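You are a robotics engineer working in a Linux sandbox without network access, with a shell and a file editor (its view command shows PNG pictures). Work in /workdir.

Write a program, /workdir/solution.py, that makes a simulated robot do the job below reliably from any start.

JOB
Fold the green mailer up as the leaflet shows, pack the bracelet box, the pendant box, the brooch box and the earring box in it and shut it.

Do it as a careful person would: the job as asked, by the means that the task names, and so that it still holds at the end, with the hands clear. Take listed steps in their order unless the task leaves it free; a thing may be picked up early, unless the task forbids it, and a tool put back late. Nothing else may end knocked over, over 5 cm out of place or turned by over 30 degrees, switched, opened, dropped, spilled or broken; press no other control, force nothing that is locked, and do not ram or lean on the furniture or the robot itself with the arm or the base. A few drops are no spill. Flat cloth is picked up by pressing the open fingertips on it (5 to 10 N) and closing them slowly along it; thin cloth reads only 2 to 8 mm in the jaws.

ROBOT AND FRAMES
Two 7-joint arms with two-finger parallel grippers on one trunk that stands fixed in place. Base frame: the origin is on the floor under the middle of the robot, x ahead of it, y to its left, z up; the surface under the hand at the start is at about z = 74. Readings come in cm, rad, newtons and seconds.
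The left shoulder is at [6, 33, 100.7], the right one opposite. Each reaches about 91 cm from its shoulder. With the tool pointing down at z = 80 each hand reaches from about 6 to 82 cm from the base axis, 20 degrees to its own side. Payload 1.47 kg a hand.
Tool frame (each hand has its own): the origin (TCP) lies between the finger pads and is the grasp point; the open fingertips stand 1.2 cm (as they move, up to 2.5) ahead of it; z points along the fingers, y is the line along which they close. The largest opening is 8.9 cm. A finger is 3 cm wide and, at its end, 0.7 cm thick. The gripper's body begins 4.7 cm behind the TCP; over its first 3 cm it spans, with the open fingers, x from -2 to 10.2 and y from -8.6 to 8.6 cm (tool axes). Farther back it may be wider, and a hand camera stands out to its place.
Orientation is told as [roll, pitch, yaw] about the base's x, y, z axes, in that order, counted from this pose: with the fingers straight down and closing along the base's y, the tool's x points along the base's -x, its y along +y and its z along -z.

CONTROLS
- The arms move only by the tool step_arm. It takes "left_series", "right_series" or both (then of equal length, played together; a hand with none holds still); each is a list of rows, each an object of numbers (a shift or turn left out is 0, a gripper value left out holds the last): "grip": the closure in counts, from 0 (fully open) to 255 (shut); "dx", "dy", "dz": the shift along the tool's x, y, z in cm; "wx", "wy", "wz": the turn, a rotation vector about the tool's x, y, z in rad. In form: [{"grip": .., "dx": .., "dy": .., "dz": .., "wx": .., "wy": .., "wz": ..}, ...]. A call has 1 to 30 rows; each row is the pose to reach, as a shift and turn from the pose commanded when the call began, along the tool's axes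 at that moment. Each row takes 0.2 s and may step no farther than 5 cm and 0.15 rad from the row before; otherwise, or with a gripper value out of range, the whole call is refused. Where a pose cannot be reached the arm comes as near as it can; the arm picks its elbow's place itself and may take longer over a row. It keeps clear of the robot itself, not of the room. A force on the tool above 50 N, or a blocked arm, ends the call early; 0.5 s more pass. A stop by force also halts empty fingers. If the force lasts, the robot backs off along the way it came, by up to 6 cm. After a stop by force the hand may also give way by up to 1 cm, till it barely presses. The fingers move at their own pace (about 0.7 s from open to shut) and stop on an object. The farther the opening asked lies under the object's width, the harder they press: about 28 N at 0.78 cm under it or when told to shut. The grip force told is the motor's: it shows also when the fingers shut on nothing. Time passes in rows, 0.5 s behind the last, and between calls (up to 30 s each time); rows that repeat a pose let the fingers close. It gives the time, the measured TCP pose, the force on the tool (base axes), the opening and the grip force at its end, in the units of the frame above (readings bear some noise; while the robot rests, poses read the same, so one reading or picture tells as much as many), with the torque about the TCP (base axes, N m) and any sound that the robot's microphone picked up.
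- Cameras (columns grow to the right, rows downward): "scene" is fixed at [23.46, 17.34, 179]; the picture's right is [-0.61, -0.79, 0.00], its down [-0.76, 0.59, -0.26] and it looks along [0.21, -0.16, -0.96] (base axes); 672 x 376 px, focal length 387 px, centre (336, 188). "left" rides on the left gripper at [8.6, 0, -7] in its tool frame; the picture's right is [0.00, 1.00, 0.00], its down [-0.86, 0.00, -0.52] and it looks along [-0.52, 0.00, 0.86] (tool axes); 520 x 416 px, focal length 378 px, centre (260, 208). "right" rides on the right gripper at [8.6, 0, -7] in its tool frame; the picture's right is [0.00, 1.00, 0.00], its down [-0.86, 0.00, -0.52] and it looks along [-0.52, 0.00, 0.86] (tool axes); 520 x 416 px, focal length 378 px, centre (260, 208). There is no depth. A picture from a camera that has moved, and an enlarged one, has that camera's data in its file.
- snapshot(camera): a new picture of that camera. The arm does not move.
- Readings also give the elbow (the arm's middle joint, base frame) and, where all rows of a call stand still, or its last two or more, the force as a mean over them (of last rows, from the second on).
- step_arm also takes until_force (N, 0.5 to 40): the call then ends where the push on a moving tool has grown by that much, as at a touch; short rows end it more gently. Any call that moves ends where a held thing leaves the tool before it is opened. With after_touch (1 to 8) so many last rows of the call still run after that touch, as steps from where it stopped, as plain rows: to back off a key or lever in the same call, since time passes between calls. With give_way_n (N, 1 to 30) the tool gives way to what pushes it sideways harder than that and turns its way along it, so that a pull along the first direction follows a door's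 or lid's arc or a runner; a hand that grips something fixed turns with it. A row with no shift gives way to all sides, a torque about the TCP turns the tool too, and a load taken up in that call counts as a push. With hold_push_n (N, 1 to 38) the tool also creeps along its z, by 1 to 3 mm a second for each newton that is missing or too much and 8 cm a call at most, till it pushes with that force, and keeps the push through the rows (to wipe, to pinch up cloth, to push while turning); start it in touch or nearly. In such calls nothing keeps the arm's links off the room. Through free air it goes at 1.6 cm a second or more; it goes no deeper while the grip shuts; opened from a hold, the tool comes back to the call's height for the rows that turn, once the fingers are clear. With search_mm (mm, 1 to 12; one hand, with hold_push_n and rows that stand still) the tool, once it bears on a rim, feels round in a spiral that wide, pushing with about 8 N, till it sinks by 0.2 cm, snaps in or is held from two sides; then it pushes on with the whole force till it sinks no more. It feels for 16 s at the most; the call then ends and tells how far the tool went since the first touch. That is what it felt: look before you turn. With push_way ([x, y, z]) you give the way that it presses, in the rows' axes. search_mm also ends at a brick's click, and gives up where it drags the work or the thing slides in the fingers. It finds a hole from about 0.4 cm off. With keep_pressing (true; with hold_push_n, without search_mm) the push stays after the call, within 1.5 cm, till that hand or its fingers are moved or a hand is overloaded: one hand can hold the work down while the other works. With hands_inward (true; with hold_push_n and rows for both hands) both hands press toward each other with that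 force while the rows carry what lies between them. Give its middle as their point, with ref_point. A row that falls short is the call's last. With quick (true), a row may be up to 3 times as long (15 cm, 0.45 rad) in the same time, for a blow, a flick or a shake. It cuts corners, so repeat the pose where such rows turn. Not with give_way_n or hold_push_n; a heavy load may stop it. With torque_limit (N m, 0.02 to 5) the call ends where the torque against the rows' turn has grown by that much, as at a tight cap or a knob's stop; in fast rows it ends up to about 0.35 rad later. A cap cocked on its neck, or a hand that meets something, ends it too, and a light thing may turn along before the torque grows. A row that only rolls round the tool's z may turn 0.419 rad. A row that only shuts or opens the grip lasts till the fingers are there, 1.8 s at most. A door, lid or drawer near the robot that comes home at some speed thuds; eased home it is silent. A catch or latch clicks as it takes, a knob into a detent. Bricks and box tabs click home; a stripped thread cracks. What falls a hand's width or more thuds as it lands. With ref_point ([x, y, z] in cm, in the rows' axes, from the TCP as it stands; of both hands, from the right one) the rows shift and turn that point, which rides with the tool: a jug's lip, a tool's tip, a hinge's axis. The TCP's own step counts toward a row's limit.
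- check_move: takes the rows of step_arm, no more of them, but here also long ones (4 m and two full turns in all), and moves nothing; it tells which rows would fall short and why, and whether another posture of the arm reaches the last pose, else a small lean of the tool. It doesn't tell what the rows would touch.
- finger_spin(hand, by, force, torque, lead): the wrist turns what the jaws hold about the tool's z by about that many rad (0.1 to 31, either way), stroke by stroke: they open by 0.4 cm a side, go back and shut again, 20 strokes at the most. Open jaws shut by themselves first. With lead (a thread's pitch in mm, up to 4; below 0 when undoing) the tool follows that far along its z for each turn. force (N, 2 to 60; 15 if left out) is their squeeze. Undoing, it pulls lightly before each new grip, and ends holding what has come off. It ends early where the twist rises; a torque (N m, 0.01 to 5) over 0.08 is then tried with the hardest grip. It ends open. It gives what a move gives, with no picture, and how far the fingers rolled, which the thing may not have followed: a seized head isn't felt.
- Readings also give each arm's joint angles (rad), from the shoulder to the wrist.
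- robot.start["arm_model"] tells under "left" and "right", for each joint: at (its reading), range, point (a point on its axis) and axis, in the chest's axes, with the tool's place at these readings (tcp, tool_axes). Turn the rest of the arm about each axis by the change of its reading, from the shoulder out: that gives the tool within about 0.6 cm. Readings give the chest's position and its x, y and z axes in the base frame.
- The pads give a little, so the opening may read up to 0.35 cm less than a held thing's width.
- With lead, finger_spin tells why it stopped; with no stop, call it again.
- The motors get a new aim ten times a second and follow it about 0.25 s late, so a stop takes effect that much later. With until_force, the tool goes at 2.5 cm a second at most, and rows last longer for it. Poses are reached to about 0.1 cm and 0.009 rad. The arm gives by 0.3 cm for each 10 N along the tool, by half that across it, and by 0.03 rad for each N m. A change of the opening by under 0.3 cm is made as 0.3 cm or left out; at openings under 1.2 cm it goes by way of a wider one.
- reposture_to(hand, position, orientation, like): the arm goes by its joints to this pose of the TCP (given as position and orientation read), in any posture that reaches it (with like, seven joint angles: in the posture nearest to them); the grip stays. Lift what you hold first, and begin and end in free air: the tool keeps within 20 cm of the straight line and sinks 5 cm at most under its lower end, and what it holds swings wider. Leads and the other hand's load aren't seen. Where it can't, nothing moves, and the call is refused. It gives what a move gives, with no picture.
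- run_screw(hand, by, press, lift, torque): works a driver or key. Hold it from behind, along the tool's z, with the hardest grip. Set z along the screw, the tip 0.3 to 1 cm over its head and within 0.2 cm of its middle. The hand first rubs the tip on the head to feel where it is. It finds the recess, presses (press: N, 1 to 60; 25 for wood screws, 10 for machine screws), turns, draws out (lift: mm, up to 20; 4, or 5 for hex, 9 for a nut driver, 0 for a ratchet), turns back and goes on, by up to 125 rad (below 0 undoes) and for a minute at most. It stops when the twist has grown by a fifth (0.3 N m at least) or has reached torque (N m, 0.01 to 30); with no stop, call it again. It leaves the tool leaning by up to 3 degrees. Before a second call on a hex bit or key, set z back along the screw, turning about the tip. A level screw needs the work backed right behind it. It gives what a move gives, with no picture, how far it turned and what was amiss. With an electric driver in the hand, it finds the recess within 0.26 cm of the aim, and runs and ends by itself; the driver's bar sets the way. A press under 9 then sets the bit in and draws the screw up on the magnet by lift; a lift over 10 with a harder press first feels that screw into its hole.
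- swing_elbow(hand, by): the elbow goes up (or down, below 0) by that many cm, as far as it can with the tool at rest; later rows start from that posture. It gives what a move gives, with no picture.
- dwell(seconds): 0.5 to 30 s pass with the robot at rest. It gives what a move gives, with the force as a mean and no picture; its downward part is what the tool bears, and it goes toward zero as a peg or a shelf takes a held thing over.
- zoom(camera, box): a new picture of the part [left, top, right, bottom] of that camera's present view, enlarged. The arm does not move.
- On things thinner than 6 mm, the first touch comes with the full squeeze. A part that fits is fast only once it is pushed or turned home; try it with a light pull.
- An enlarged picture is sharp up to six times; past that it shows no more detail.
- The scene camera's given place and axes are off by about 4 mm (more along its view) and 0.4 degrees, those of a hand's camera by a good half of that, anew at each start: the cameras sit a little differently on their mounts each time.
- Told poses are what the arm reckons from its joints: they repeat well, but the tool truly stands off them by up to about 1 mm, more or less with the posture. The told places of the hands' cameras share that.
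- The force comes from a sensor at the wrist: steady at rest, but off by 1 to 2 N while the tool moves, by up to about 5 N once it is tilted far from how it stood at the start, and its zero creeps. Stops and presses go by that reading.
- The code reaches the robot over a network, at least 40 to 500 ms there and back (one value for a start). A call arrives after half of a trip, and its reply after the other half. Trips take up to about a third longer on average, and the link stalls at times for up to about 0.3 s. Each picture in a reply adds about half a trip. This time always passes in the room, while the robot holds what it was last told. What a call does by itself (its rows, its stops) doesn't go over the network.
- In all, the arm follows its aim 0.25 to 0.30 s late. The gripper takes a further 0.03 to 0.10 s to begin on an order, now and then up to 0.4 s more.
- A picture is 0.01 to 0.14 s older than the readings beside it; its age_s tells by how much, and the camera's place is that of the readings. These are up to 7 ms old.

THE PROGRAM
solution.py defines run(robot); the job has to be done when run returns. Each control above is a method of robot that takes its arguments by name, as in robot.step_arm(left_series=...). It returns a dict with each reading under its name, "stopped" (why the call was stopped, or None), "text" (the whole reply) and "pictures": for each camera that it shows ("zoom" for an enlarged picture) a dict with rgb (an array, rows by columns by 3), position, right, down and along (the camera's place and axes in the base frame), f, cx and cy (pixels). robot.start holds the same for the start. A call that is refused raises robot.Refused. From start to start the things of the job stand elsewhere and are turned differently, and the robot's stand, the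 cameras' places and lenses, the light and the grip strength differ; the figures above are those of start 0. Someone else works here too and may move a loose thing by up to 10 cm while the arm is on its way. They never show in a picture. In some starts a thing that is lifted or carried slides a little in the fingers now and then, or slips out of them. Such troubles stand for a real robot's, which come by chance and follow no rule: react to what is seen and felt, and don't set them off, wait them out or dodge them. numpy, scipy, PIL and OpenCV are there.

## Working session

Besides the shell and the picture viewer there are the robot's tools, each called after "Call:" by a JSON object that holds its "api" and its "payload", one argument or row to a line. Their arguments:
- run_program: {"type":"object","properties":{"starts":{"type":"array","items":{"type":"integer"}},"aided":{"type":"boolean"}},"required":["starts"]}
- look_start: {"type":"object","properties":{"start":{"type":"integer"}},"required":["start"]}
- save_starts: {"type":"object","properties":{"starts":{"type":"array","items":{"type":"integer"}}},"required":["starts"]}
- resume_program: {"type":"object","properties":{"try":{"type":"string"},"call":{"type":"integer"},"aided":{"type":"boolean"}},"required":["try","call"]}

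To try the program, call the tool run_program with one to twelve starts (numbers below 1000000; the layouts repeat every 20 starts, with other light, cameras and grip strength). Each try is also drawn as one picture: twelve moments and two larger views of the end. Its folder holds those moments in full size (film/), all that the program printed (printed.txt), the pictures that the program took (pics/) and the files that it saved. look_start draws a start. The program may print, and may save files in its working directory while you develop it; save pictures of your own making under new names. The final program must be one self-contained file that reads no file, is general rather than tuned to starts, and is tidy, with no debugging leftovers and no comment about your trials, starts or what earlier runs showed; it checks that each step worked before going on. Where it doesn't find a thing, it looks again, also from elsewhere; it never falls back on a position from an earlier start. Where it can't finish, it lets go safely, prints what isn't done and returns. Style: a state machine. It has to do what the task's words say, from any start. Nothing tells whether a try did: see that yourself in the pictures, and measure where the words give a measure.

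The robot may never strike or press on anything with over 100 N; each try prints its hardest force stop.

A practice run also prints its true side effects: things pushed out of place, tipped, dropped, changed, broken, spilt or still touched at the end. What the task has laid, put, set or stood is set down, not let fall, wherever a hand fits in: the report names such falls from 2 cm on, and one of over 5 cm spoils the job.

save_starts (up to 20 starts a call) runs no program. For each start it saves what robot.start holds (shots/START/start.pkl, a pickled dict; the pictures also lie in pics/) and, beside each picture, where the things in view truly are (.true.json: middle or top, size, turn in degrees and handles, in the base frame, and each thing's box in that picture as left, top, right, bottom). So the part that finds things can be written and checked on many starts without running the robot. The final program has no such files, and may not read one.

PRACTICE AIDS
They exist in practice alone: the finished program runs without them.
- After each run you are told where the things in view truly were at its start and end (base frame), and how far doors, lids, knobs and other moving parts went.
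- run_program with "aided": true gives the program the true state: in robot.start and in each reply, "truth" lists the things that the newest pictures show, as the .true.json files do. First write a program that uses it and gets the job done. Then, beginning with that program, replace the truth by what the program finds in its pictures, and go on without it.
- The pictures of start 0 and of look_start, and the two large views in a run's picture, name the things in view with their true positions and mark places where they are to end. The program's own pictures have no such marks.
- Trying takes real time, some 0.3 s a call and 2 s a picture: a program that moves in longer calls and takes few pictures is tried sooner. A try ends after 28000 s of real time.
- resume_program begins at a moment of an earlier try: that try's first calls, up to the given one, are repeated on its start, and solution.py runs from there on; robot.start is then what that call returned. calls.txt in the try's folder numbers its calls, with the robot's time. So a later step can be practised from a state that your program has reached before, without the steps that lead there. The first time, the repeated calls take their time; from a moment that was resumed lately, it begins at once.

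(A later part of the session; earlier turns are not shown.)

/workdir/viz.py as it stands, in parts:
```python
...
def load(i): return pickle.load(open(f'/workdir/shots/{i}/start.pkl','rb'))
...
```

Call:
{"api": "run_program", "payload": {
  "starts": [119,2,3,4,5,7,8,10],
  "aided": true
}}

```text
start 119: the program ran to its end; ended at 1145 s after 524 calls; force stops 0; side effects: none; picture: runs/091_start119/film.png
truly, at the start (base frame, cm): green mailer middle [39.5, 4.3, 74.1], turned -83.0 degrees; bracelet box middle [59.9, 32.7, 74.8], turned -104.0 degrees; green mailer inside top [39.8, 4.4, 74.3], turned -83.0 degrees; pendant box middle [55.6, -31.7, 74.8], turned 105.0 degrees; brooch box middle [32.1, -22.7, 74.8], turned -102.0 degrees; earring box middle [50.9, 29.4, 74.8], turned 45.0 degrees; green mailer left back ear middle [46.4, 17.3, 74.1], turned to 0.0 degrees (shut 90.0, open 0.0); green mailer left outer wall middle [37.9, 17.0, 74.1], turned to -0.0 degrees (shut 90.0, open 0.0); green mailer left wall top middle [37.5, 20.3, 74.1], turned to -0.0 degrees (shut 90.0, open 0.0); green mailer left inner wall middle [37.1, 23.5, 74.1], turned to 0.0 degrees (shut 90.0, open 0.0); green mailer left lid wing middle [55.1, 17.2, 74.2], turned to 0.0 degrees (shut 90.0, open 0.0); green mailer left front ear middle [29.6, 15.2, 74.1], turned to -0.0 degrees (shut 90.0, open 0.0); green mailer back wall middle [48.0, 5.4, 74.1], turned to -0.0 degrees (shut 90.0, open 0.0); green mailer right inner wall middle [41.8, -14.8, 74.1], turned to 0.0 degrees (shut 90.0, open 0.0); green mailer right wall top middle [41.4, -11.6, 74.1], turned to 0.0 degrees (shut 90.0, open 0.0); green mailer lid middle [56.4, 6.4, 74.1],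 turned to -0.0 degrees (shut 90.0, open 0.0)
truly, at the end (base frame, cm): green mailer left wall top middle [43.7, 9.8, 80.1], turned to 86.8 degrees (shut 90.0, open 0.0); green mailer right wall top middle [43.9, -9.2, 80.1], turned to 90.3 degrees (shut 90.0, open 0.0); green mailer left outer wall middle [43.7, 10.1, 77.1], turned to 89.5 degrees (shut 90.0, open 0.0); green mailer left lid wing middle [43.8, 9.0, 77.7], turned to 89.0 degrees (shut 90.0, open 0.0); green mailer right outer wall middle [43.9, -9.6, 77.1], turned to 89.5 degrees (shut 90.0, open 0.0); green mailer left inner wall middle [43.7, 9.4, 77.2], turned to 92.5 degrees (shut 90.0, open 0.0); green mailer right lid wing middle [43.9, -8.5, 77.6], turned to 89.0 degrees (shut 90.0, open 0.0); green mailer right inner wall middle [43.9, -8.9, 77.1], turned to 89.0 degrees (shut 90.0, open 0.0); ring box lid middle [31.5, -49.5, 74.8], turned -97.0 degrees; green mailer lid middle [43.8, 0.3, 79.8], turned to 91.2 degrees (shut 90.0, open 0.0); green mailer front wall middle [38.1, 0.2, 77.1], turned to 89.2 degrees (shut 90.0, open 0.0); green mailer tuck flap middle [38.4, 0.2, 77.0], turned to 88.4 degrees (shut 90.0, open 0.0); green mailer back wall middle [49.4, 0.3, 77.1], turned to 91.2 degrees (shut 90.0, open 0.0)
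truly, parts that move: green mailer left back ear turns from 90 (shut) to 0 (open) degrees: 0 at the start, -36.7 to 143.9 on the way, 89.5 at the end; green mailer left outer wall turns from 90 (shut) to 0 (open) degrees: -0 at the start, -0 to 90.4 on the way, 89.5 at the end; green mailer left wall top turns from 90 (shut) to 0 (open) degrees: -0 at the start, -0 to 98 on the way, 86.8 at the end; green mailer left inner wall turns from 90 (shut) to 0 (open) degrees: 0 at the start, 0 to 109 on the way, 92.5 at the end; green mailer left lid wing turns from 90 (shut) to 0 (open) degrees: 0 at the start, 0 to 166.7 on the way, 89 at the end; green mailer left front ear turns from 90 (shut) to 0 (open) degrees: -0 at the start, -33.4 to 151.5 on the way, 89.5 at the end; green mailer back wall turns from 90 (shut) to 0 (open) degrees: -0 at the start, -0 to 151.5 on the way, 91.2 at the end; green mailer right inner wall turns from 90 (shut) to 0 (open) degrees: 0 at the start, 0 to 107.4 on the way, 89 at the end

start 2: the program ran to its end; ended at 1142 s after 476 calls; force stops 0; side effects: none; picture: runs/091_start2/film.png
truly, at the start (base frame, cm): green mailer middle [34.1, -12.5, 74.1], turned -68.0 degrees; bracelet box middle [67.2, 14.8, 74.8], turned 159.0 degrees; green mailer inside top [34.5, -12.3, 74.3], turned -68.0 degrees; pendant box middle [45.2, -45.1, 74.8], turned 163.0 degrees; brooch box middle [65.0, -22.7, 74.8], turned -111.0 degrees; earring box middle [56.4, 17.7, 74.8], turned -19.0 degrees; green mailer right wall top middle [40.0, -27.4, 74.1], turned to 0.0 degrees (shut 90.0, open 0.0); green mailer right outer wall middle [38.8, -24.4, 74.1], turned to -0.0 degrees (shut 90.0, open 0.0); green mailer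 right inner wall middle [41.2, -30.4, 74.1], turned to 0.0 degrees (shut 90.0, open 0.0); green mailer right back ear middle [46.4, -20.5, 74.1], turned to 0.0 degrees (shut 90.0, open 0.0); green mailer left back ear middle [37.6, 1.8, 74.1], turned to 0.0 degrees (shut 90.0, open 0.0); green mailer left lid wing middle [46.0, 3.9, 74.1], turned to 0.0 degrees (shut 90.0, open 0.0); green mailer right front ear middle [30.6, -26.7, 74.1], turned to -0.0 degrees (shut 90.0, open 0.0); green mailer left wall top middle [28.2, 2.5, 74.1], turned to 0.0 degrees (shut 90.0, open 0.0); green mailer left outer wall middle [29.4, -0.6, 74.1], turned to -0.0 degrees (shut 90.0, open 0.0); green mailer left inner wall middle [27.0, 5.5, 74.1], turned to 0.0 degrees (shut 90.0, open 0.0)
truly, at the end (base frame, cm): green mailer right wall top middle [43.0, -12.8, 80.1], turned to 90.0 degrees (shut 90.0, open 0.0); green mailer right outer wall middle [43.0, -13.1, 77.1], turned to 89.5 degrees (shut 90.0, open 0.0); green mailer right lid wing middle [43.0, -12.0, 77.6], turned to 89.0 degrees (shut 90.0, open 0.0); green mailer right inner wall middle [43.0, -12.4, 77.2], turned to 89.3 degrees (shut 90.0, open 0.0); green mailer left wall top middle [43.2, 6.2, 80.1], turned to 87.1 degrees (shut 90.0, open 0.0); green mailer left outer wall middle [43.2, 6.6, 77.1], turned to 89.5 degrees (shut 90.0, open 0.0); green mailer left lid wing middle [43.2, 5.5, 77.7], turned to 89.0 degrees (shut 90.0, open 0.0); green mailer left inner wall middle [43.2, 5.9, 77.2], turned to 92.2 degrees (shut 90.0, open 0.0); green mailer lid middle [43.1, -3.3, 79.8], turned to 91.1 degrees (shut 90.0, open 0.0); green mailer front wall middle [37.4, -3.2, 77.1], turned to 89.1 degrees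 (shut 90.0, open 0.0); green mailer tuck flap middle [37.7, -3.2, 77.0], turned to 88.5 degrees (shut 90.0, open 0.0); green mailer back wall middle [48.7, -3.3, 77.1], turned to 91.3 degrees (shut 90.0, open 0.0); ring box lid middle [36.5, -59.5, 74.8], turned -97.0 degrees; gold box neck middle [53.0, -60.0, 75.7], turned -84.0 degrees
truly, parts that move: green mailer right wall top turns from 90 (shut) to 0 (open) degrees: 0 at the start, -0.5 to 99.1 on the way, 90 at the end; green mailer right outer wall turns from 90 (shut) to 0 (open) degrees: -0 at the start, -0 to 90.5 on the way, 89.5 at the end; green mailer right inner wall turns from 90 (shut) to 0 (open) degrees: 0 at the start, 0 to 109.4 on the way, 89.3 at the end; green mailer right back ear turns from 90 (shut) to 0 (open) degrees: 0 at the start, -30.4 to 144.7 on the way, 89.5 at the end; green mailer left back ear turns from 90 (shut) to 0 (open) degrees: 0 at the start, -30.4 to 142.9 on the way, 89.5 at the end; green mailer left lid wing turns from 90 (shut) to 0 (open) degrees: 0 at the start, 0 to 169.3 on the way, 89 at the end; green mailer right front ear turns from 90 (shut) to 0 (open) degrees: -0 at the start, -35.3 to 151.3 on the way, 89.5 at the end; green mailer left wall top turns from 90 (shut) to 0 (open) degrees: 0 at the start, -0.4 to 98 on the way, 87.1 at the end
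Trying to pack the boxes: the earring box is not properly in the fingers.

start 3: the program ran to its end; ended at 1158 s after 520 calls; force stops 0; side effects: none; picture: runs/091_start3/film.png
truly, at the start (base frame, cm): green mailer middle [35.1, -8.5, 74.1], turned -88.0 degrees; bracelet box middle [56.9, 22.6, 74.8], turned 169.0 degrees; green mailer inside top [35.5, -8.5, 74.3], turned -88.0 degrees; pendant box middle [26.7, -38.7, 74.8], turned 5.0 degrees; brooch box middle [45.8, -32.0, 74.8], turned 108.0 degrees; earring box middle [29.1, 17.2, 74.8], turned -61.0 degrees; green mailer right inner wall middle [35.6, -27.8, 74.1], turned to 0.0 degrees (shut 90.0, open 0.0); green mailer right wall top middle [35.5, -24.6, 74.1], turned to 0.0 degrees (shut 90.0, open 0.0); green mailer right back ear middle [43.9, -20.3, 74.1], turned to 0.0 degrees (shut 90.0, open 0.0); green mailer right outer wall middle [35.4, -21.3, 74.1], turned to -0.0 degrees (shut 90.0, open 0.0); green mailer right lid wing middle [52.5, -18.9, 74.1], turned to 0.0 degrees (shut 90.0, open 0.0); gold box neck middle [48.0, -60.0, 75.7], turned -84.0 degrees; green mailer left wall top middle [34.6, 7.6, 74.1], turned to 0.0 degrees (shut 90.0, open 0.0); green mailer left outer wall middle [34.7, 4.3, 74.1], turned to -0.0 degrees (shut 90.0, open 0.0); green mailer left back ear middle [43.2, 3.7, 74.1], turned to 0.0 degrees (shut 90.0, open 0.0); green mailer left inner wall middle [34.5, 10.8, 74.1], turned to 0.0 degrees (shut 90.0, open 0.0)
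truly, at the end (base frame, cm): green mailer right wall top middle [43.8, -12.5, 80.1], turned to 88.6 degrees (shut 90.0, open 0.0); green mailer right outer wall middle [43.8, -12.8, 77.1], turned to 89.5 degrees (shut 90.0, open 0.0); green mailer right lid wing middle [43.8, -11.7, 77.7], turned to 89.0 degrees (shut 90.0, open 0.0); green mailer right inner wall middle [43.8, -12.1, 77.2], turned to 90.7 degrees (shut 90.0, open 0.0); green mailer left wall top middle [43.5, 6.5, 80.1], turned to 85.8 degrees (shut 90.0, open 0.0); green mailer left outer wall middle [43.5, 6.9, 77.1], turned to 89.5 degrees (shut 90.0, open 0.0); green mailer left lid wing middle [43.5, 5.7, 77.7], turned to 89.0 degrees (shut 90.0, open 0.0); green mailer left inner wall middle [43.5, 6.1, 77.2], turned to 93.5 degrees (shut 90.0, open 0.0); green mailer lid middle [43.7, -3.0, 79.8], turned to 91.1 degrees (shut 90.0, open 0.0); green mailer front wall middle [37.9, -3.1, 77.1], turned to 89.1 degrees (shut 90.0, open 0.0); green mailer tuck flap middle [38.2, -3.1, 77.0], turned to 88.5 degrees (shut 90.0, open 0.0); green mailer back wall middle [49.2, -2.9, 77.1], turned to 91.3 degrees (shut 90.0, open 0.0); mailer leaflet middle [74.1, -14.1, 87.3], turned -99.0 degrees; gold box neck middle [48.0, -60.0, 75.7], turned -84.0 degrees; ring box lid middle [31.5, -59.5, 74.8], turned -97.0 degrees
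truly, parts that move: green mailer right inner wall turns from 90 (shut) to 0 (open) degrees: 0 at the start, 0 to 108.9 on the way, 90.7 at the end; green mailer right wall top turns from 90 (shut) to 0 (open) degrees: 0 at the start, -0.5 to 91.8 on the way, 88.6 at the end; green mailer right back ear turns from 90 (shut) to 0 (open) degrees: 0 at the start, -37.8 to 144.9 on the way, 89.5 at the end; green mailer right outer wall turns from 90 (shut) to 0 (open) degrees: -0 at the start, -0 to 90.4 on the way, 89.5 at the end; green mailer right lid wing turns from 90 (shut) to 0 (open) degrees: 0 at the start, 0 to 165.9 on the way, 89 at the end; green mailer left wall top turns from 90 (shut) to 0 (open) degrees: 0 at the start, 0 to 98.1 on the way, 85.8 at the end; green mailer left outer wall turns from 90 (shut) to 0 (open) degrees: -0 at the start, -0 to 90.5 on the way, 89.5 at the end; green mailer left back ear turns from 90 (shut) to 0 (open) degrees: 0 at the start, -37.8 to 143.6 on the way, 89.5 at the end
Trying to pack the boxes: the earring box is no longer under the hand.

start 4: the program ran to its end; ended at 1112 s after 523 calls; force stops 0; side effects: none; picture: runs/091_start4/film.png
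truly, at the start (base frame, cm): green mailer middle [31.3, -7.6, 74.1], turned -98.0 degrees; bracelet box middle [55.4, 17.9, 74.8], turned -92.0 degrees; green mailer inside top [31.7, -7.6, 74.3], turned -98.0 degrees; pendant box middle [39.9, -31.6, 74.8], turned -60.0 degrees; brooch box middle [49.7, -42.8, 74.8], turned -119.0 degrees; earring box middle [41.6, 22.4, 74.8], turned 85.0 degrees; green mailer left lid wing middle [49.8, 0.8, 74.1], turned to 0.0 degrees (shut 90.0, open 0.0); green mailer left back ear middle [41.3, 3.1, 74.1], turned to 0.0 degrees (shut 90.0, open 0.0); green mailer left inner wall middle [34.0, 11.6, 74.1], turned to 0.0 degrees (shut 90.0, open 0.0); green mailer right lid wing middle [46.7, -20.7, 74.1], turned to 0.0 degrees (shut 90.0, open 0.0); green mailer left wall top middle [33.5, 8.4, 74.1], turned to 0.0 degrees (shut 90.0, open 0.0); green mailer left outer wall middle [33.1, 5.1, 74.1], turned to -0.0 degrees (shut 90.0, open 0.0); green mailer right back ear middle [38.0, -20.6, 74.1], turned to 0.0 degrees (shut 90.0, open 0.0); green mailer tuck flap middle [56.2, -11.1, 74.1], turned to -0.0 degrees (shut 90.0, open 0.0); green mailer lid middle [48.2, -9.9, 74.1], turned to -0.0 degrees (shut 90.0, open 0.0); green mailer back wall middle [39.8, -8.8, 74.1], turned to -0.0 degrees (shut 90.0, open 0.0)
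truly, at the end (base frame, cm): green mailer left wall top middle [43.8, 9.5, 80.1], turned to 86.5 degrees (shut 90.0, open 0.0); green mailer right wall top middle [44.4, -9.5, 80.1], turned to 89.9 degrees (shut 90.0, open 0.0); green mailer left outer wall middle [43.8, 9.8, 77.1], turned to 89.5 degrees (shut 90.0, open 0.0); green mailer right outer wall middle [44.4, -9.9, 77.1], turned to 89.5 degrees (shut 90.0, open 0.0); green mailer left lid wing middle [43.9, 8.7, 77.7], turned to 89.0 degrees (shut 90.0, open 0.0); green mailer right lid wing middle [44.4, -8.7, 77.6], turned to 89.0 degrees (shut 90.0, open 0.0); green mailer left inner wall middle [43.8, 9.1, 77.2], turned to 92.8 degrees (shut 90.0, open 0.0); green mailer right inner wall middle [44.4, -9.1, 77.2], turned to 89.4 degrees (shut 90.0, open 0.0); green mailer lid middle [44.1, 0.0, 79.8], turned to 91.1 degrees (shut 90.0, open 0.0); gold box neck middle [48.0, -55.0, 75.7], turned -84.0 degrees; green mailer front wall middle [38.4, -0.2, 77.1], turned to 89.1 degrees (shut 90.0, open 0.0); green mailer tuck flap middle [38.7, -0.2, 77.0], turned to 88.5 degrees (shut 90.0, open 0.0); ring box lid middle [31.5, -54.5, 74.8], turned -97.0 degrees; green mailer back wall middle [49.7, 0.2, 77.1], turned to 91.3 degrees (shut 90.0, open 0.0); mailer leaflet middle [76.0, -10.5, 87.3], turned -85.0 degrees
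truly, parts that move: green mailer left lid wing turns from 90 (shut) to 0 (open) degrees: 0 at the start, 0 to 166.2 on the way, 89 at the end; green mailer left back ear turns from 90 (shut) to 0 (open) degrees: 0 at the start, -32.4 to 142.9 on the way, 89.5 at the end; green mailer left inner wall turns from 90 (shut) to 0 (open) degrees: 0 at the start, 0 to 108.9 on the way, 92.8 at the end; green mailer right lid wing turns from 90 (shut) to 0 (open) degrees: 0 at the start, 0 to 169 on the way, 89 at the end; green mailer left wall top turns from 90 (shut) to 0 (open) degrees: 0 at the start, 0 to 98.2 on the way, 86.5 at the end; green mailer left outer wall turns from 90 (shut) to 0 (open) degrees: -0 at the start, -0 to 90.5 on the way, 89.5 at the end; green mailer right back ear turns from 90 (shut) to 0 (open) degrees: 0 at the start, -32.4 to 143 on the way, 89.5 at the end; green mailer tuck flap turns from 90 (shut) to 0 (open) degrees: -0 at the start, -0 to 137.2 on the way, 88.5 at the end

start 5: the program ran to its end; ended at 1102 s after 511 calls; force stops 0; side effects: none; picture: runs/091_start5/film.png
truly, at the start (base frame, cm): green mailer middle [42.2, -2.5, 74.1], turned -78.0 degrees; bracelet box middle [49.5, 31.2, 74.8], turned -60.0 degrees; green mailer inside top [42.6, -2.5, 74.3], turned -78.0 degrees; pendant box middle [56.6, -24.4, 74.8], turned 57.0 degrees; brooch box middle [47.0, -36.0, 74.8], turned 129.0 degrees; earring box middle [62.6, 21.2, 74.8], turned -123.0 degrees; green mailer left back ear middle [48.0, 11.0, 74.1], turned to 0.0 degrees (shut 90.0, open 0.0); green mailer left wall top middle [38.8, 13.2, 74.1], turned to 0.0 degrees (shut 90.0, open 0.0); green mailer left outer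 wall middle [39.5, 10.0, 74.1], turned to -0.0 degrees (shut 90.0, open 0.0); green mailer left inner wall middle [38.2, 16.4, 74.1], turned to 0.0 degrees (shut 90.0, open 0.0); green mailer left lid wing middle [56.7, 11.7, 74.1], turned to 0.0 degrees (shut 90.0, open 0.0); green mailer right inner wall middle [46.2, -21.4, 74.1], turned to 0.0 degrees (shut 90.0, open 0.0); green mailer right wall top middle [45.5, -18.3, 74.1], turned to 0.0 degrees (shut 90.0, open 0.0); green mailer right front ear middle [36.4, -16.0, 74.1], turned to -0.0 degrees (shut 90.0, open 0.0); green mailer right outer wall middle [44.8, -15.1, 74.1], turned to -0.0 degrees (shut 90.0, open 0.0); green mailer left front ear middle [31.4, 7.4, 74.1], turned to -0.0 degrees (shut 90.0, open 0.0)
truly, at the end (base frame, cm): green mailer right wall top middle [43.7, -9.8, 80.1], turned to 89.9 degrees (shut 90.0, open 0.0); green mailer left wall top middle [43.7, 9.2, 80.1], turned to 85.5 degrees (shut 90.0, open 0.0); green mailer right outer wall middle [43.7, -10.2, 77.1], turned to 89.5 degrees (shut 90.0, open 0.0); green mailer right lid wing middle [43.8, -9.0, 77.6], turned to 89.0 degrees (shut 90.0, open 0.0); green mailer left outer wall middle [43.7, 9.5, 77.1], turned to 89.5 degrees (shut 90.0, open 0.0); green mailer right inner wall middle [43.7, -9.4, 77.2], turned to 89.4 degrees (shut 90.0, open 0.0); green mailer left lid wing middle [43.7, 8.4, 77.7], turned to 89.0 degrees (shut 90.0, open 0.0); green mailer left inner wall middle [43.7, 8.8, 77.2], turned to 93.7 degrees (shut 90.0, open 0.0); green mailer lid middle [43.7, -0.3, 79.8], turned to 91.2 degrees (shut 90.0, open 0.0); ring box lid middle [41.5, -54.5, 74.8], turned -97.0 degrees; green mailer front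 wall middle [38.0, -0.3, 77.1], turned to 89.2 degrees (shut 90.0, open 0.0); green mailer tuck flap middle [38.3, -0.3, 77.0], turned to 88.4 degrees (shut 90.0, open 0.0); green mailer back wall middle [49.3, -0.3, 77.1], turned to 91.2 degrees (shut 90.0, open 0.0)
truly, parts that move: green mailer left back ear turns from 90 (shut) to 0 (open) degrees: 0 at the start, -34.5 to 144.1 on the way, 89.5 at the end; green mailer left wall top turns from 90 (shut) to 0 (open) degrees: 0 at the start, 0 to 98 on the way, 85.5 at the end; green mailer left outer wall turns from 90 (shut) to 0 (open) degrees: -0 at the start, -0 to 90.5 on the way, 89.5 at the end; green mailer left inner wall turns from 90 (shut) to 0 (open) degrees: 0 at the start, 0 to 109.2 on the way, 93.7 at the end; green mailer left lid wing turns from 90 (shut) to 0 (open) degrees: 0 at the start, 0 to 171.4 on the way, 89 at the end; green mailer right inner wall turns from 90 (shut) to 0 (open) degrees: 0 at the start, 0 to 109.1 on the way, 89.4 at the end; green mailer right wall top turns from 90 (shut) to 0 (open) degrees: 0 at the start, -0.4 to 99.1 on the way, 89.9 at the end; green mailer right front ear turns from 90 (shut) to 0 (open) degrees: -0 at the start, -24.4 to 151.5 on the way, 89.5 at the end
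Trying to pack the boxes: the pendant box is not properly in the fingers.

start 7: the program ran to its end; ended at 1157 s after 511 calls; force stops 0; side effects: none; picture: runs/091_start7/film.png
truly, at the start (base frame, cm): green mailer middle [37.6, -14.8, 74.1], turned -77.0 degrees; bracelet box middle [50.0, 9.9, 74.8], turned 168.0 degrees; green mailer inside top [38.0, -14.7, 74.3], turned -77.0 degrees; pendant box middle [60.6, -28.2, 74.8], turned -170.0 degrees; brooch box middle [54.7, -43.4, 74.8], turned 172.0 degrees; earring box middle [55.5, 22.5, 74.8], turned -45.0 degrees; green mailer left back ear middle [43.1, -1.2, 74.1], turned to 0.0 degrees (shut 90.0, open 0.0); green mailer left lid wing middle [51.8, -0.3, 74.1], turned to 0.0 degrees (shut 90.0, open 0.0); green mailer left inner wall middle [33.1, 4.0, 74.1], turned to 0.0 degrees (shut 90.0, open 0.0); green mailer right wall top middle [41.3, -30.5, 74.1], turned to 0.0 degrees (shut 90.0, open 0.0); green mailer right outer wall middle [40.6, -27.3, 74.1], turned to -0.0 degrees (shut 90.0, open 0.0); green mailer left wall top middle [33.9, 0.8, 74.1], turned to 0.0 degrees (shut 90.0, open 0.0); green mailer right inner wall middle [42.1, -33.6, 74.1], turned to 0.0 degrees (shut 90.0, open 0.0); green mailer left outer wall middle [34.6, -2.4, 74.1], turned to -0.0 degrees (shut 90.0, open 0.0); green mailer right back ear middle [48.6, -24.5, 74.1], turned to 0.0 degrees (shut 90.0, open 0.0); green mailer right front ear middle [32.1, -28.4, 74.1], turned to -0.0 degrees (shut 90.0, open 0.0)
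truly, at the end (base frame, cm): green mailer left wall top middle [44.5, 9.7, 80.0], turned to 90.8 degrees (shut 90.0, open 0.0); green mailer right wall top middle [44.1, -9.3, 80.0], turned to 91.3 degrees (shut 90.0, open 0.0); green mailer left outer wall middle [44.5, 10.1, 77.1], turned to 89.5 degrees (shut 90.0, open 0.0); green mailer left lid wing middle [44.5, 9.0, 77.7], turned to 89.0 degrees (shut 90.0, open 0.0); green mailer right outer wall middle [44.1, -9.6, 77.1], turned to 89.5 degrees (shut 90.0, open 0.0); green mailer left inner wall middle [44.5, 9.4, 77.1], turned to 88.5 degrees (shut 90.0, open 0.0); green mailer right lid wing middle [44.2, -8.5, 77.6], turned to 89.0 degrees (shut 90.0, open 0.0); green mailer right inner wall middle [44.1, -8.9, 77.1], turned to 88.0 degrees (shut 90.0, open 0.0); green mailer lid middle [44.3, 0.2, 79.8], turned to 91.2 degrees (shut 90.0, open 0.0); green mailer front wall middle [38.6, 0.3, 77.1], turned to 89.2 degrees (shut 90.0, open 0.0); green mailer tuck flap middle [38.9, 0.3, 77.0], turned to 88.4 degrees (shut 90.0, open 0.0); gold box neck middle [53.0, -55.0, 75.7], turned -84.0 degrees; green mailer back wall middle [49.9, 0.1, 77.1], turned to 91.2 degrees (shut 90.0, open 0.0)
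truly, parts that move: green mailer left back ear turns from 90 (shut) to 0 (open) degrees: 0 at the start, -39.6 to 143.4 on the way, 89.5 at the end; green mailer left lid wing turns from 90 (shut) to 0 (open) degrees: 0 at the start, 0 to 164.4 on the way, 89 at the end; green mailer left inner wall turns from 90 (shut) to 0 (open) degrees: 0 at the start, 0 to 109.1 on the way, 88.5 at the end; green mailer right wall top turns from 90 (shut) to 0 (open) degrees: 0 at the start, -0.4 to 98.8 on the way, 91.3 at the end; green mailer right outer wall turns from 90 (shut) to 0 (open) degrees: -0 at the start, -0 to 90.4 on the way, 89.5 at the end; green mailer left wall top turns from 90 (shut) to 0 (open) degrees: 0 at the start, 0 to 98.8 on the way, 90.8 at the end; green mailer right inner wall turns from 90 (shut) to 0 (open) degrees: 0 at the start, 0 to 109.1 on the way, 88 at the end; green mailer left outer wall turns from 90 (shut) to 0 (open) degrees: -0 at the start, -0 to 90.5 on the way, 89.5 at the end

start 8: the program ran to its end; ended at 1246 s after 550 calls; force stops 0; side effects: none; picture: runs/091_start8/film.png
truly, at the start (base frame, cm): green mailer middle [44.8, 7.7, 74.1], turned -101.0 degrees; bracelet box middle [62.1, 28.2, 74.8], turned -75.0 degrees; green mailer inside top [45.2, 7.6, 74.3], turned -101.0 degrees; pendant box middle [67.9, -14.1, 74.8], turned -26.0 degrees; brooch box middle [48.3, -23.1, 74.8], turned 135.0 degrees; earring box middle [70.6, 30.5, 74.8], turned -90.0 degrees; green mailer right lid wing middle [59.5, -6.4, 74.1], turned to 0.0 degrees (shut 90.0, open 0.0); green mailer left front ear middle [38.9, 21.1, 74.1], turned to -0.0 degrees (shut 90.0, open 0.0); gold box neck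 middle [63.0, -35.0, 75.7], turned -84.0 degrees; green mailer left outer wall middle [47.3, 20.2, 74.1], turned to -0.0 degrees (shut 90.0, open 0.0); green mailer left wall top middle [48.0, 23.5, 74.1], turned to 0.0 degrees (shut 90.0, open 0.0); green mailer right back ear middle [50.7, -5.7, 74.1], turned to 0.0 degrees (shut 90.0, open 0.0); green mailer left inner wall middle [48.6, 26.6, 74.1], turned to 0.0 degrees (shut 90.0, open 0.0); green mailer front wall middle [36.4, 9.4, 74.1], turned to 0.0 degrees (shut 90.0, open 0.0); ring box lid middle [46.5, -34.5, 74.8], turned -97.0 degrees; green mailer left back ear middle [55.5, 17.8, 74.1], turned to 0.0 degrees (shut 90.0, open 0.0)
truly, at the end (base frame, cm): ring box lid middle [46.5, -34.5, 74.8], turned -97.0 degrees; green mailer right wall top middle [44.6, -9.6, 80.1], turned to 86.4 degrees (shut 90.0, open 0.0); green mailer left wall top middle [44.4, 9.4, 80.1], turned to 86.6 degrees (shut 90.0, open 0.0); green mailer right outer wall middle [44.6, -9.9, 77.1], turned to 89.5 degrees (shut 90.0, open 0.0); green mailer left outer wall middle [44.4, 9.8, 77.1], turned to 89.5 degrees (shut 90.0, open 0.0); green mailer right lid wing middle [44.6, -8.8, 77.6], turned to 89.0 degrees (shut 90.0, open 0.0); green mailer right inner wall middle [44.6, -9.2, 77.2], turned to 92.9 degrees (shut 90.0, open 0.0); green mailer left lid wing middle [44.4, 8.6, 77.7], turned to 89.0 degrees (shut 90.0, open 0.0); green mailer left inner wall middle [44.4, 9.0, 77.2], turned to 92.7 degrees (shut 90.0, open 0.0); gold box neck middle [63.0, -35.0, 75.7], turned -84.0 degrees; green mailer lid middle [44.5, -0.1, 79.8], turned to 91.1 degrees (shut 90.0, open 0.0); green mailer front wall middle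 [38.8, -0.2, 77.1], turned to 89.1 degrees (shut 90.0, open 0.0); green mailer tuck flap middle [39.1, -0.2, 77.0], turned to 88.5 degrees (shut 90.0, open 0.0); green mailer back wall middle [50.1, 0.0, 77.1], turned to 91.3 degrees (shut 90.0, open 0.0)
truly, parts that move: green mailer right lid wing turns from 90 (shut) to 0 (open) degrees: 0 at the start, 0 to 170.7 on the way, 89 at the end; green mailer left front ear turns from 90 (shut) to 0 (open) degrees: -0 at the start, -26.1 to 149.1 on the way, 89.5 at the end; green mailer left outer wall turns from 90 (shut) to 0 (open) degrees: -0 at the start, -0 to 90.5 on the way, 89.5 at the end; green mailer left wall top turns from 90 (shut) to 0 (open) degrees: 0 at the start, 0 to 98.9 on the way, 86.6 at the end; green mailer right back ear turns from 90 (shut) to 0 (open) degrees: 0 at the start, -34.5 to 147.3 on the way, 89.5 at the end; green mailer left inner wall turns from 90 (shut) to 0 (open) degrees: 0 at the start, 0 to 107.7 on the way, 92.7 at the end; green mailer front wall turns from 90 (shut) to 0 (open) degrees: 0 at the start, 0 to 148.7 on the way, 89.1 at the end; green mailer left back ear turns from 90 (shut) to 0 (open) degrees: 0 at the start, -34.5 to 144.6 on the way, 89.5 at the end
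Trying to break in the long creases: the fingers read 0.00 cm on the front wall.

start 10: the program ran to its end; ended at 1079 s after 505 calls; force stops 0; side effects: none; picture: runs/091_start10/film.png
truly, at the start (base frame, cm): green mailer middle [36.4, 3.4, 74.1], turned -126.0 degrees; bracelet box middle [25.5, 22.7, 74.8], turned 114.0 degrees; green mailer inside top [36.7, 3.2, 74.3], turned -126.0 degrees; pendant box middle [59.0, -33.5, 74.8], turned -117.0 degrees; brooch box middle [35.9, -29.6, 74.8], turned -42.0 degrees; earring box middle [45.6, 31.2, 74.8], turned 71.0 degrees; green mailer right lid wing middle [43.8, -15.5, 74.1], turned to 0.0 degrees (shut 90.0, open 0.0); green mailer right back ear middle [36.1, -11.3, 74.1], turned to 0.0 degrees (shut 90.0, open 0.0); green mailer lid middle [50.2, -6.7, 74.1], turned to -0.0 degrees (shut 90.0, open 0.0); green mailer back wall middle [43.4, -1.7, 74.1], turned to -0.0 degrees (shut 90.0, open 0.0); green mailer tuck flap middle [56.7, -11.5, 74.1], turned to -0.0 degrees (shut 90.0, open 0.0); green mailer right outer wall middle [28.8, -6.9, 74.1], turned to -0.0 degrees (shut 90.0, open 0.0); green mailer right wall top middle [26.9, -9.6, 74.1], turned to 0.0 degrees (shut 90.0, open 0.0); green mailer right inner wall middle [25.0, -12.2, 74.1], turned to 0.0 degrees (shut 90.0, open 0.0); green mailer left lid wing middle [56.6, 2.0, 74.1], turned to 0.0 degrees (shut 90.0, open 0.0); green mailer left front ear middle [36.7, 18.1, 74.1], turned to -0.0 degrees (shut 90.0, open 0.0)
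truly, at the end (base frame, cm): green mailer left wall top middle [43.6, 10.0, 80.1], turned to 85.9 degrees (shut 90.0, open 0.0); green mailer right wall top middle [44.0, -9.1, 80.1], turned to 89.5 degrees (shut 90.0, open 0.0); green mailer left outer wall middle [43.6, 10.3, 77.1], turned to 89.5 degrees (shut 90.0, open 0.0); green mailer left lid wing middle [43.7, 9.2, 77.7], turned to 89.0 degrees (shut 90.0, open 0.0); green mailer left inner wall middle [43.6, 9.6, 77.2], turned to 93.4 degrees (shut 90.0, open 0.0); green mailer right outer wall middle [44.0, -9.4, 77.1], turned to 89.5 degrees (shut 90.0, open 0.0); green mailer right lid wing middle [44.0, -8.3, 77.6], turned to 89.0 degrees (shut 90.0, open 0.0); green mailer right inner wall middle [44.0, -8.7, 77.2], turned to 89.8 degrees (shut 90.0, open 0.0); gold box neck middle [48.0, -50.0, 75.7], turned -84.0 degrees; ring box lid middle [31.5, -49.5, 74.8], turned -97.0 degrees; green mailer lid middle [43.8, 0.4, 79.8], turned to 91.1 degrees (shut 90.0, open 0.0); green mailer front wall middle [38.1, 0.3, 77.1], turned to 89.1 degrees (shut 90.0, open 0.0); green mailer tuck flap middle [38.4, 0.3, 77.0], turned to 88.4 degrees (shut 90.0, open 0.0); green mailer back wall middle [49.4, 0.5, 77.1], turned to 91.3 degrees (shut 90.0, open 0.0)
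truly, parts that move: green mailer right lid wing turns from 90 (shut) to 0 (open) degrees: 0 at the start, 0 to 166.5 on the way, 89 at the end; green mailer right back ear turns from 90 (shut) to 0 (open) degrees: 0 at the start, -36.2 to 144.5 on the way, 89.5 at the end; green mailer lid turns from 90 (shut) to 0 (open) degrees: -0 at the start, -8.8 to 91.2 on the way, 91.1 at the end; green mailer back wall turns from 90 (shut) to 0 (open) degrees: -0 at the start, -0 to 151.5 on the way, 91.3 at the end; green mailer tuck flap turns from 90 (shut) to 0 (open) degrees: -0 at the start, -0 to 136.6 on the way, 88.4 at the end; green mailer right outer wall turns from 90 (shut) to 0 (open) degrees: -0 at the start, -0 to 90.5 on the way, 89.5 at the end; green mailer right wall top turns from 90 (shut) to 0 (open) degrees: 0 at the start, -0.5 to 99.1 on the way, 89.5 at the end; green mailer right inner wall turns from 90 (shut) to 0 (open) degrees: 0 at the start, 0 to 108.5 on the way, 89.8 at the end
Trying to clear the room for folding: the brooch box is not properly in the fingers.
Trying to pack the boxes: the pendant box is not properly in the fingers.
```

```bash
cd /workdir && for s in 119 2 3 4 5 7 8 10; do echo "== $s"; awk '/^PACK/{p=1} p' runs/091_start$s/log.txt | grep -E "put|!!|STOP|LEANT|SHORT"; done; cat mont.py; awk '/^PACK/{p=1} p' runs/091_start4/trace.txt | cut -c1-110 | head -60
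```

```text
== 119
   put bra [60. 34.] [-1.81  0.21  1.1 ] 0
   put pen [ 56. -34.] [ 4.06 -0.02  1.1 ] -0
   put bro [ 40. -33.] [-1.2  -3.21  2.8 ] 0
   put ear [51. 32.] [-1.31  3.37  2.8 ] 0
== 2
   put bra [67. 15.] [-1.75  0.08  1.1 ] 0
   put pen [ 45. -45.] [3.43 0.2  1.1 ] 0
   put bro [ 65. -23.] [-1.36 -3.14  2.8 ] 0
   STOP #334 stopped in row 21 (left hand): the held thing left the tool; the commanded pose is now the
  !! Trouble('the earring box is not properly in the fingers') #334
   put ear [42. 21.] [-1.23  3.46  2.8 ] 0
== 3
   put bra [57. 31.] [-1.6   0.02  1.1 ] 1
   put pen [ 27. -39.] [ 3.4  -0.05  1.1 ] -1
   put bro [ 46. -37.] [-1.15 -3.12  2.8 ] 0
  !! Trouble('the earring box is no longer under the hand') #379
   put ear [43. 34.] [-1.42  3.46  2.8 ] -1
== 4
   put bra [64. 21.] [-1.63  0.03  1.1 ] 1
   put pen [ 40. -36.] [  3.99 -23.79   0.8 ] 29
   put pen [ 47. -24.] [4.36 0.11 1.1 ] 1
   put bro [ 50. -43.] [-1.36 -3.2   2.8 ] 0
   put ear [41. 32.] [-1.09  3.45  2.8 ] 0
== 5
   put bra [49. 35.] [-1.7   0.12  1.1 ] 0
   STOP #322 stopped in row 6 (right hand): the held thing left the tool; the commanded pose is now the
  !! Trouble('the pendant box is not properly in the fingers') #323
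   put pen [ 59. -25.] [ 3.93 -0.12  1.1 ] 0
   put bro [ 47. -37.] [-1.27 -3.23  2.8 ] 0
   put ear [63. 21.] [-1.31  3.5   2.8 ] 0
== 7
   put bra [50. 35.] [-1.65  0.07  1.1 ] 0
   put pen [ 62. -29.] [  3.81 -23.31   0.8 ] -20
   put pen [ 47. -23.] [ 4.28 -0.    1.1 ] -1
   put bro [ 54. -43.] [-1.18 -3.21  2.8 ] -0
   put ear [62. 24.] [-1.38  3.39  2.8 ] 0
== 8
   put bra [62. 28.] [-1.68  0.16  1.1 ] -0
   put pen [ 63. -19.] [  0.88 -22.38   0.8 ] -27
   put pen [ 45. -22.] [4.56 0.1  1.1 ] -0
   put bro [ 54. -36.] [  2.52 -22.8    0.8 ] 44
   put bro [ 48. -23.] [-0.89 -3.28  2.8 ] 0
   put ear [71. 31.] [-1.1   3.27  2.8 ] 0
== 10
   put bra [36. 35.] [-1.7   0.14  1.1 ] 0
   STOP #316 stopped in row 6 (right hand): the held thing left the tool; the commanded pose is now the
  !! Trouble('the pendant box is not properly in the fingers') #317
   put pen [ 57. -32.] [3.92 0.01 1.1 ] 0
   put bro [ 40. -33.] [-1.37 -3.16  2.8 ] 0
   put ear [46. 31.] [-1.28  3.46  2.8 ] 0
import sys,glob,os,json
import numpy as np
from PIL import Image, ImageDraw
run=sys.argv[1]
dirs=sorted(glob.glob(f'runs/{run}_start*'))
def crop(path,c=(44,0,78),r=60):
    im=Image.open(path); j=json.load(open(path[:-3]+'json'))
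    return im,j
tiles=[];ends=[]
for d in dirs:
    sc=sorted(glob.glob(d+'/pics/*_scene.png'))
    for idx,lst in ((-8,tiles),(-1,ends)):
        p=sc[idx]; im=Image.open(p).convert('RGB')
        t=im.crop((250,100,430,260)).resize((360,320),Image.LANCZOS)
        ImageDraw.Draw(t).text((4,4),d.split('_')[-1]+' '+os.path.basename(p),fill=(255,0,0))
        lst.append(t)
for name,lst in (('packed',tiles),('ends',ends)):
    W=5;H=(len(lst)+W-1)//W
    M=Image.new('RGB',(360*W,320*H))
    for i,t in enumerate(lst): M.paste(t,((i%W)*360,(i//W)*320))
    M.save(f'/tmp/{name}.png')
PACK #304 t672
   seen [43.8 -0.   0.3] L0.92 err [ 0.  -0.   0.3] li 0(0)
   truth fr=89.4 ba~89.4 Lfe=89.5 Lbe~89.5 Lo=89.5 Lt=87.3 Li=92.0 Rfe=89.5 Rbe~90.1 Ro=89.5 Rt=91.8 Ri~87.5
   marks 1.1
   #305 repo l 0 [17.14 21.83 25.8 ] F [ 0.2  1.3 -0.4] w8.89 | [-0.03  0.02  0.1 ] -0 fr~89.4 ba=89.4 Lfe~89.
   #306 step l 6 [17.17 21.76 14.83] F [-0.2  0.9 -0.3] w8.89 | [-0.03  0.02  0.1 ] -0 fr=89.4 ba=89.2 Lfe=89.
   #307 step l 3 [20.77 21.09  9.88] F [ 0.   0.5 -0.9] w8.89 | [-0.03  0.02  0.1 ] -0 fr=89.4 ba=89.2 Lfe=89.
   box bracelet box 1  [64.5 21.1 88.1] err [-0.1 -0.   0.1]
   #309 step l 4 [20.87 20.98  3.44] F [-0.1  0.4 -0.2] w6.08 | [-0.03  0.02  0.1 ] -0 fr=89.4 ba=89.2 Lfe=89.
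   like pick bra 0.88
   #311 step l 5 [20.89 20.98  0.99] F [ 0.   0.7 -0.4] w6.08 until=5 | [-0.03  0.02  0.1 ] -0 fr=89.4 ba=89.2
   #312 step l 2 [20.89 20.98  0.69] F [-0.1  0.4 -0.5] w3.98 | [-0.03  0.02  0.1 ] -0 fr=89.4 ba=89.2 Lfe=89.
   #313 step l 21 [-1.95 23.95  5.08] F [ 0.   0.7 -1. ] w3.98 | [-0.03  0.02  0.1 ] -0 fr=89.6 ba=89.2 Lfe=89
   MOVED #313 bracelet box [64.6, 21.1, 74.9] [41.7, 23.9, 79.3]
   #314 step l 15 [-1.95 23.95  5.1 ] F [-0.4  0.9 -0.7] w3.98 | [-0.03  0.02  0.1 ] -0 fr=89.6 ba=89.2 Lfe=89
   like slide_in_hand bra 0.93
   slide [ 0. -0.  0.]
   #318 step l 12 [-1.52 -0.11  9.02] F [-0.4  0.5 -0.7] w3.98 | [-0.03  0.02  0.1 ] -0 fr=89.6 ba=89.2 Lfe=89
   MOVED #318 bracelet box [41.7, 24.0, 79.3] [42.3, 0.0, 83.2]
   #319 step l 17 [-1.43 -0.04  1.14] F [0.  1.1 0.3] w3.98 until=6 | [-0.13  0.02  0.1 ] -0 fr=89.6 ba=89.3 L
   MOVED #319 bracelet box [42.3, 0.0, 83.2] [42.4, 0.0, 75.3]
   #320 step l 1 [-1.44 -0.04  1.19] F [-0.4  0.7 -0.3] w4.49 | [-0.53 -0.08  0.1 ] -0 fr=89.5 ba=89.1 Lfe=89.
   #321 step l 5 [-1.49 -0.06  8.22] F [-0.3  0.6 -0.8] w4.49 | [-0.53 -0.08  0.1 ] -0 fr=89.5 ba=89.1 Lfe=89.
   #322 step l 6 [-1.53 -0.04 25.76] F [-0.2  0.8 -0.6] w8.89 | [-0.53 -0.08  0.1 ] -0 fr=89.5 ba=89.1 Lfe~89.
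   #323 repo l 0 [-1.66 29.01 27.84] F [-0.2  0.4 -0.2] w8.89 | [-0.53 -0.08  0.1 ] -0 fr=89.4 ba=88.9 Lfe=89.
   put bra [64. 21.] [-1.63  0.03  1.1 ] 1
PACK #323 t715
   seen [43.3 -0.1  0.4] L0.92 err [ 0.  -0.   0.4] li -1(-1)
   truth fr=89.4 ba~88.9 Lfe=89.5 Lbe~89.5 Lo=89.5 Lt=87.3 Li=92.0 Rfe=89.5 Rbe~90.1 Ro=89.5 Rt=91.8 Ri~87.5
   in True
PACK #326 t715
   seen [43.3 -0.1  0.4] L0.92 err [ 0.  -0.   0.4] li -1(-1)
   truth fr=89.4 ba~88.9 Lfe=89.5 Lbe~89.5 Lo=89.5 Lt=87.3 Li=92.0 Rfe=89.5 Rbe~90.1 Ro=89.5 Rt=91.8 Ri~87.5
   marks -inf
   marks 0.4
   marks -inf
   marks -inf 1.1
   marks -inf
   marks -inf 1.2
   marks 1.2
   marks -inf 1.2
   marks 0.4
   marks 1.2
   #327 repo r 0 [ -3.72 -36.31  25.79] F [-0.5  0.5  0. ] w8.89 | [-0.04  0.04  0.1 ] -0 fr=89.4 ba=88.9 Lfe=
   #328 step r 6 [ -3.67 -36.35  14.76] F [-0.4  0.4  0.1] w8.89 | [-0.04  0.04  0.1 ] -0 fr=89.4 ba=88.9 Lfe~
   #329 step r 2 [ -3.62 -36.34   9.77] F [-0.5  0.4  0.3] w8.89 | [-0.04  0.04  0.1 ] -0 fr=89.4 ba=88.9 Lfe~
   box pendant box 1  [ 40.  -36.5 119.2] err [-0.1 -0.1  0.2]
   #331 step r 4 [ -3.53 -36.36   3.47] F [-0.5  0.5  0.2] w6.47 | [-0.04  0.04  0.1 ] -0 fr=89.4 ba=88.9 Lfe~
   like pick pen 0.96
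   #333 step r 5 [ -3.52 -36.44   1.  ] F [-0.6  0.4  0.3] w6.47 until=5 | [-0.04  0.04  0.1 ] -0 fr=89.4 ba=8
   #334 step r 2 [ -3.53 -36.43   0.64] F [-0.7  0.4  0.8] w4.37 | [-0.04  0.04  0.1 ] -0 fr=89.4 ba=88.9 Lfe~
   #335 step r 13 [  4.09 -23.98   2.4 ] F [-0.6  0.5  0.1] w4.37 | [-0.04  0.04  0.1 ] -0 fr=89.5 ba=89.1 Lfe
   MOVED #335 pendant box [40.0, -36.4, 74.9] [47.5, -23.9, 76.6]
   #336 step r 5 [  4.09 -23.94   0.61] F [-0.8  0.5  0.5] w4.37 until=6 | [-0.04  0.04  0.1 ] -0 fr=89.5 ba=8
   MOVED #336 pendant box [47.5, -23.9, 76.6] [47.5, -23.9, 74.9]
   #337 step r 1 [  4.09 -23.94   0.68] F [-0.6  0.5  0.3] w4.88 | [-0.04  0.04  0.1 ] -0 fr=89.5 ba=89.1 Lfe~
   #338 step r 3 [  4.05 -23.99   6.69] F [-0.8  0.3  0.7] w4.88 | [-0.04  0.04  0.1 ] -0 fr=89.4 ba=89.1 Lfe~
   #339 step r 6 [  4.06 -24.02  25.75] F [-0.7  0.3  0.1] w8.89 | [-0.04  0.04  0.1 ] -0 fr=89.4 ba=88.9 Lfe~
   #340 repo r 0 [ -1.59 -28.83  27.83] F [-0.6  0.5  0.2] w8.89 | [-0.04  0.04  0.1 ] -0 fr=89.4 ba~88.9 Lfe~
   put pen [ 40. -36.] [  3.99 -23.79   0.8 ] 29
```

```bash
cd /workdir && python3 - <<'E'
import json,glob
f=glob.glob('shots/0/pics/*scene.true.json')[0]
d=json.load(open(f))
for t in (d if isinstance(d,list) else d.get('things',d)):
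    if any(k in t['name'] for k in ('inside','bracelet')) or t['name']=='green mailer': print(t)
E
ls runs/091_start4 runs/091_start4/film
```

```text
{'name': 'green mailer', 'centre': [35.7, 1.6, 74.1], 'size': [19.6, 11.3, 0.3], 'yaw': -126.0, 'tilt': 0, 'foot_top_z': [74.0, 74.3], 'box': [319, 201, 393, 245]}
{'name': 'bracelet box', 'centre': [36.1, 38.7, 74.8], 'size': [11.0, 4.0, 1.7], 'yaw': -138.0, 'tilt': 0, 'foot_top_z': [74.0, 75.7], 'box': [219, 297, 265, 321]}
{'name': 'green mailer inside', 'top': [36.1, 1.3, 74.3], 'size': [15.2, 8.6], 'yaw': -126.0}
runs/091_start4:
calls.txt
film
film.png
log.txt
pics
printed.txt
solution.py
states.pkl
texts.txt
trace.txt

runs/091_start4/film:
00_0s.png
01_73s.png
02_139s.png
03_257s.png
04_399s.png
05_517s.png
06_610s.png
07_764s.png
08_876s.png
09_946s.png
10_1052s.png
11_1112s.png
```

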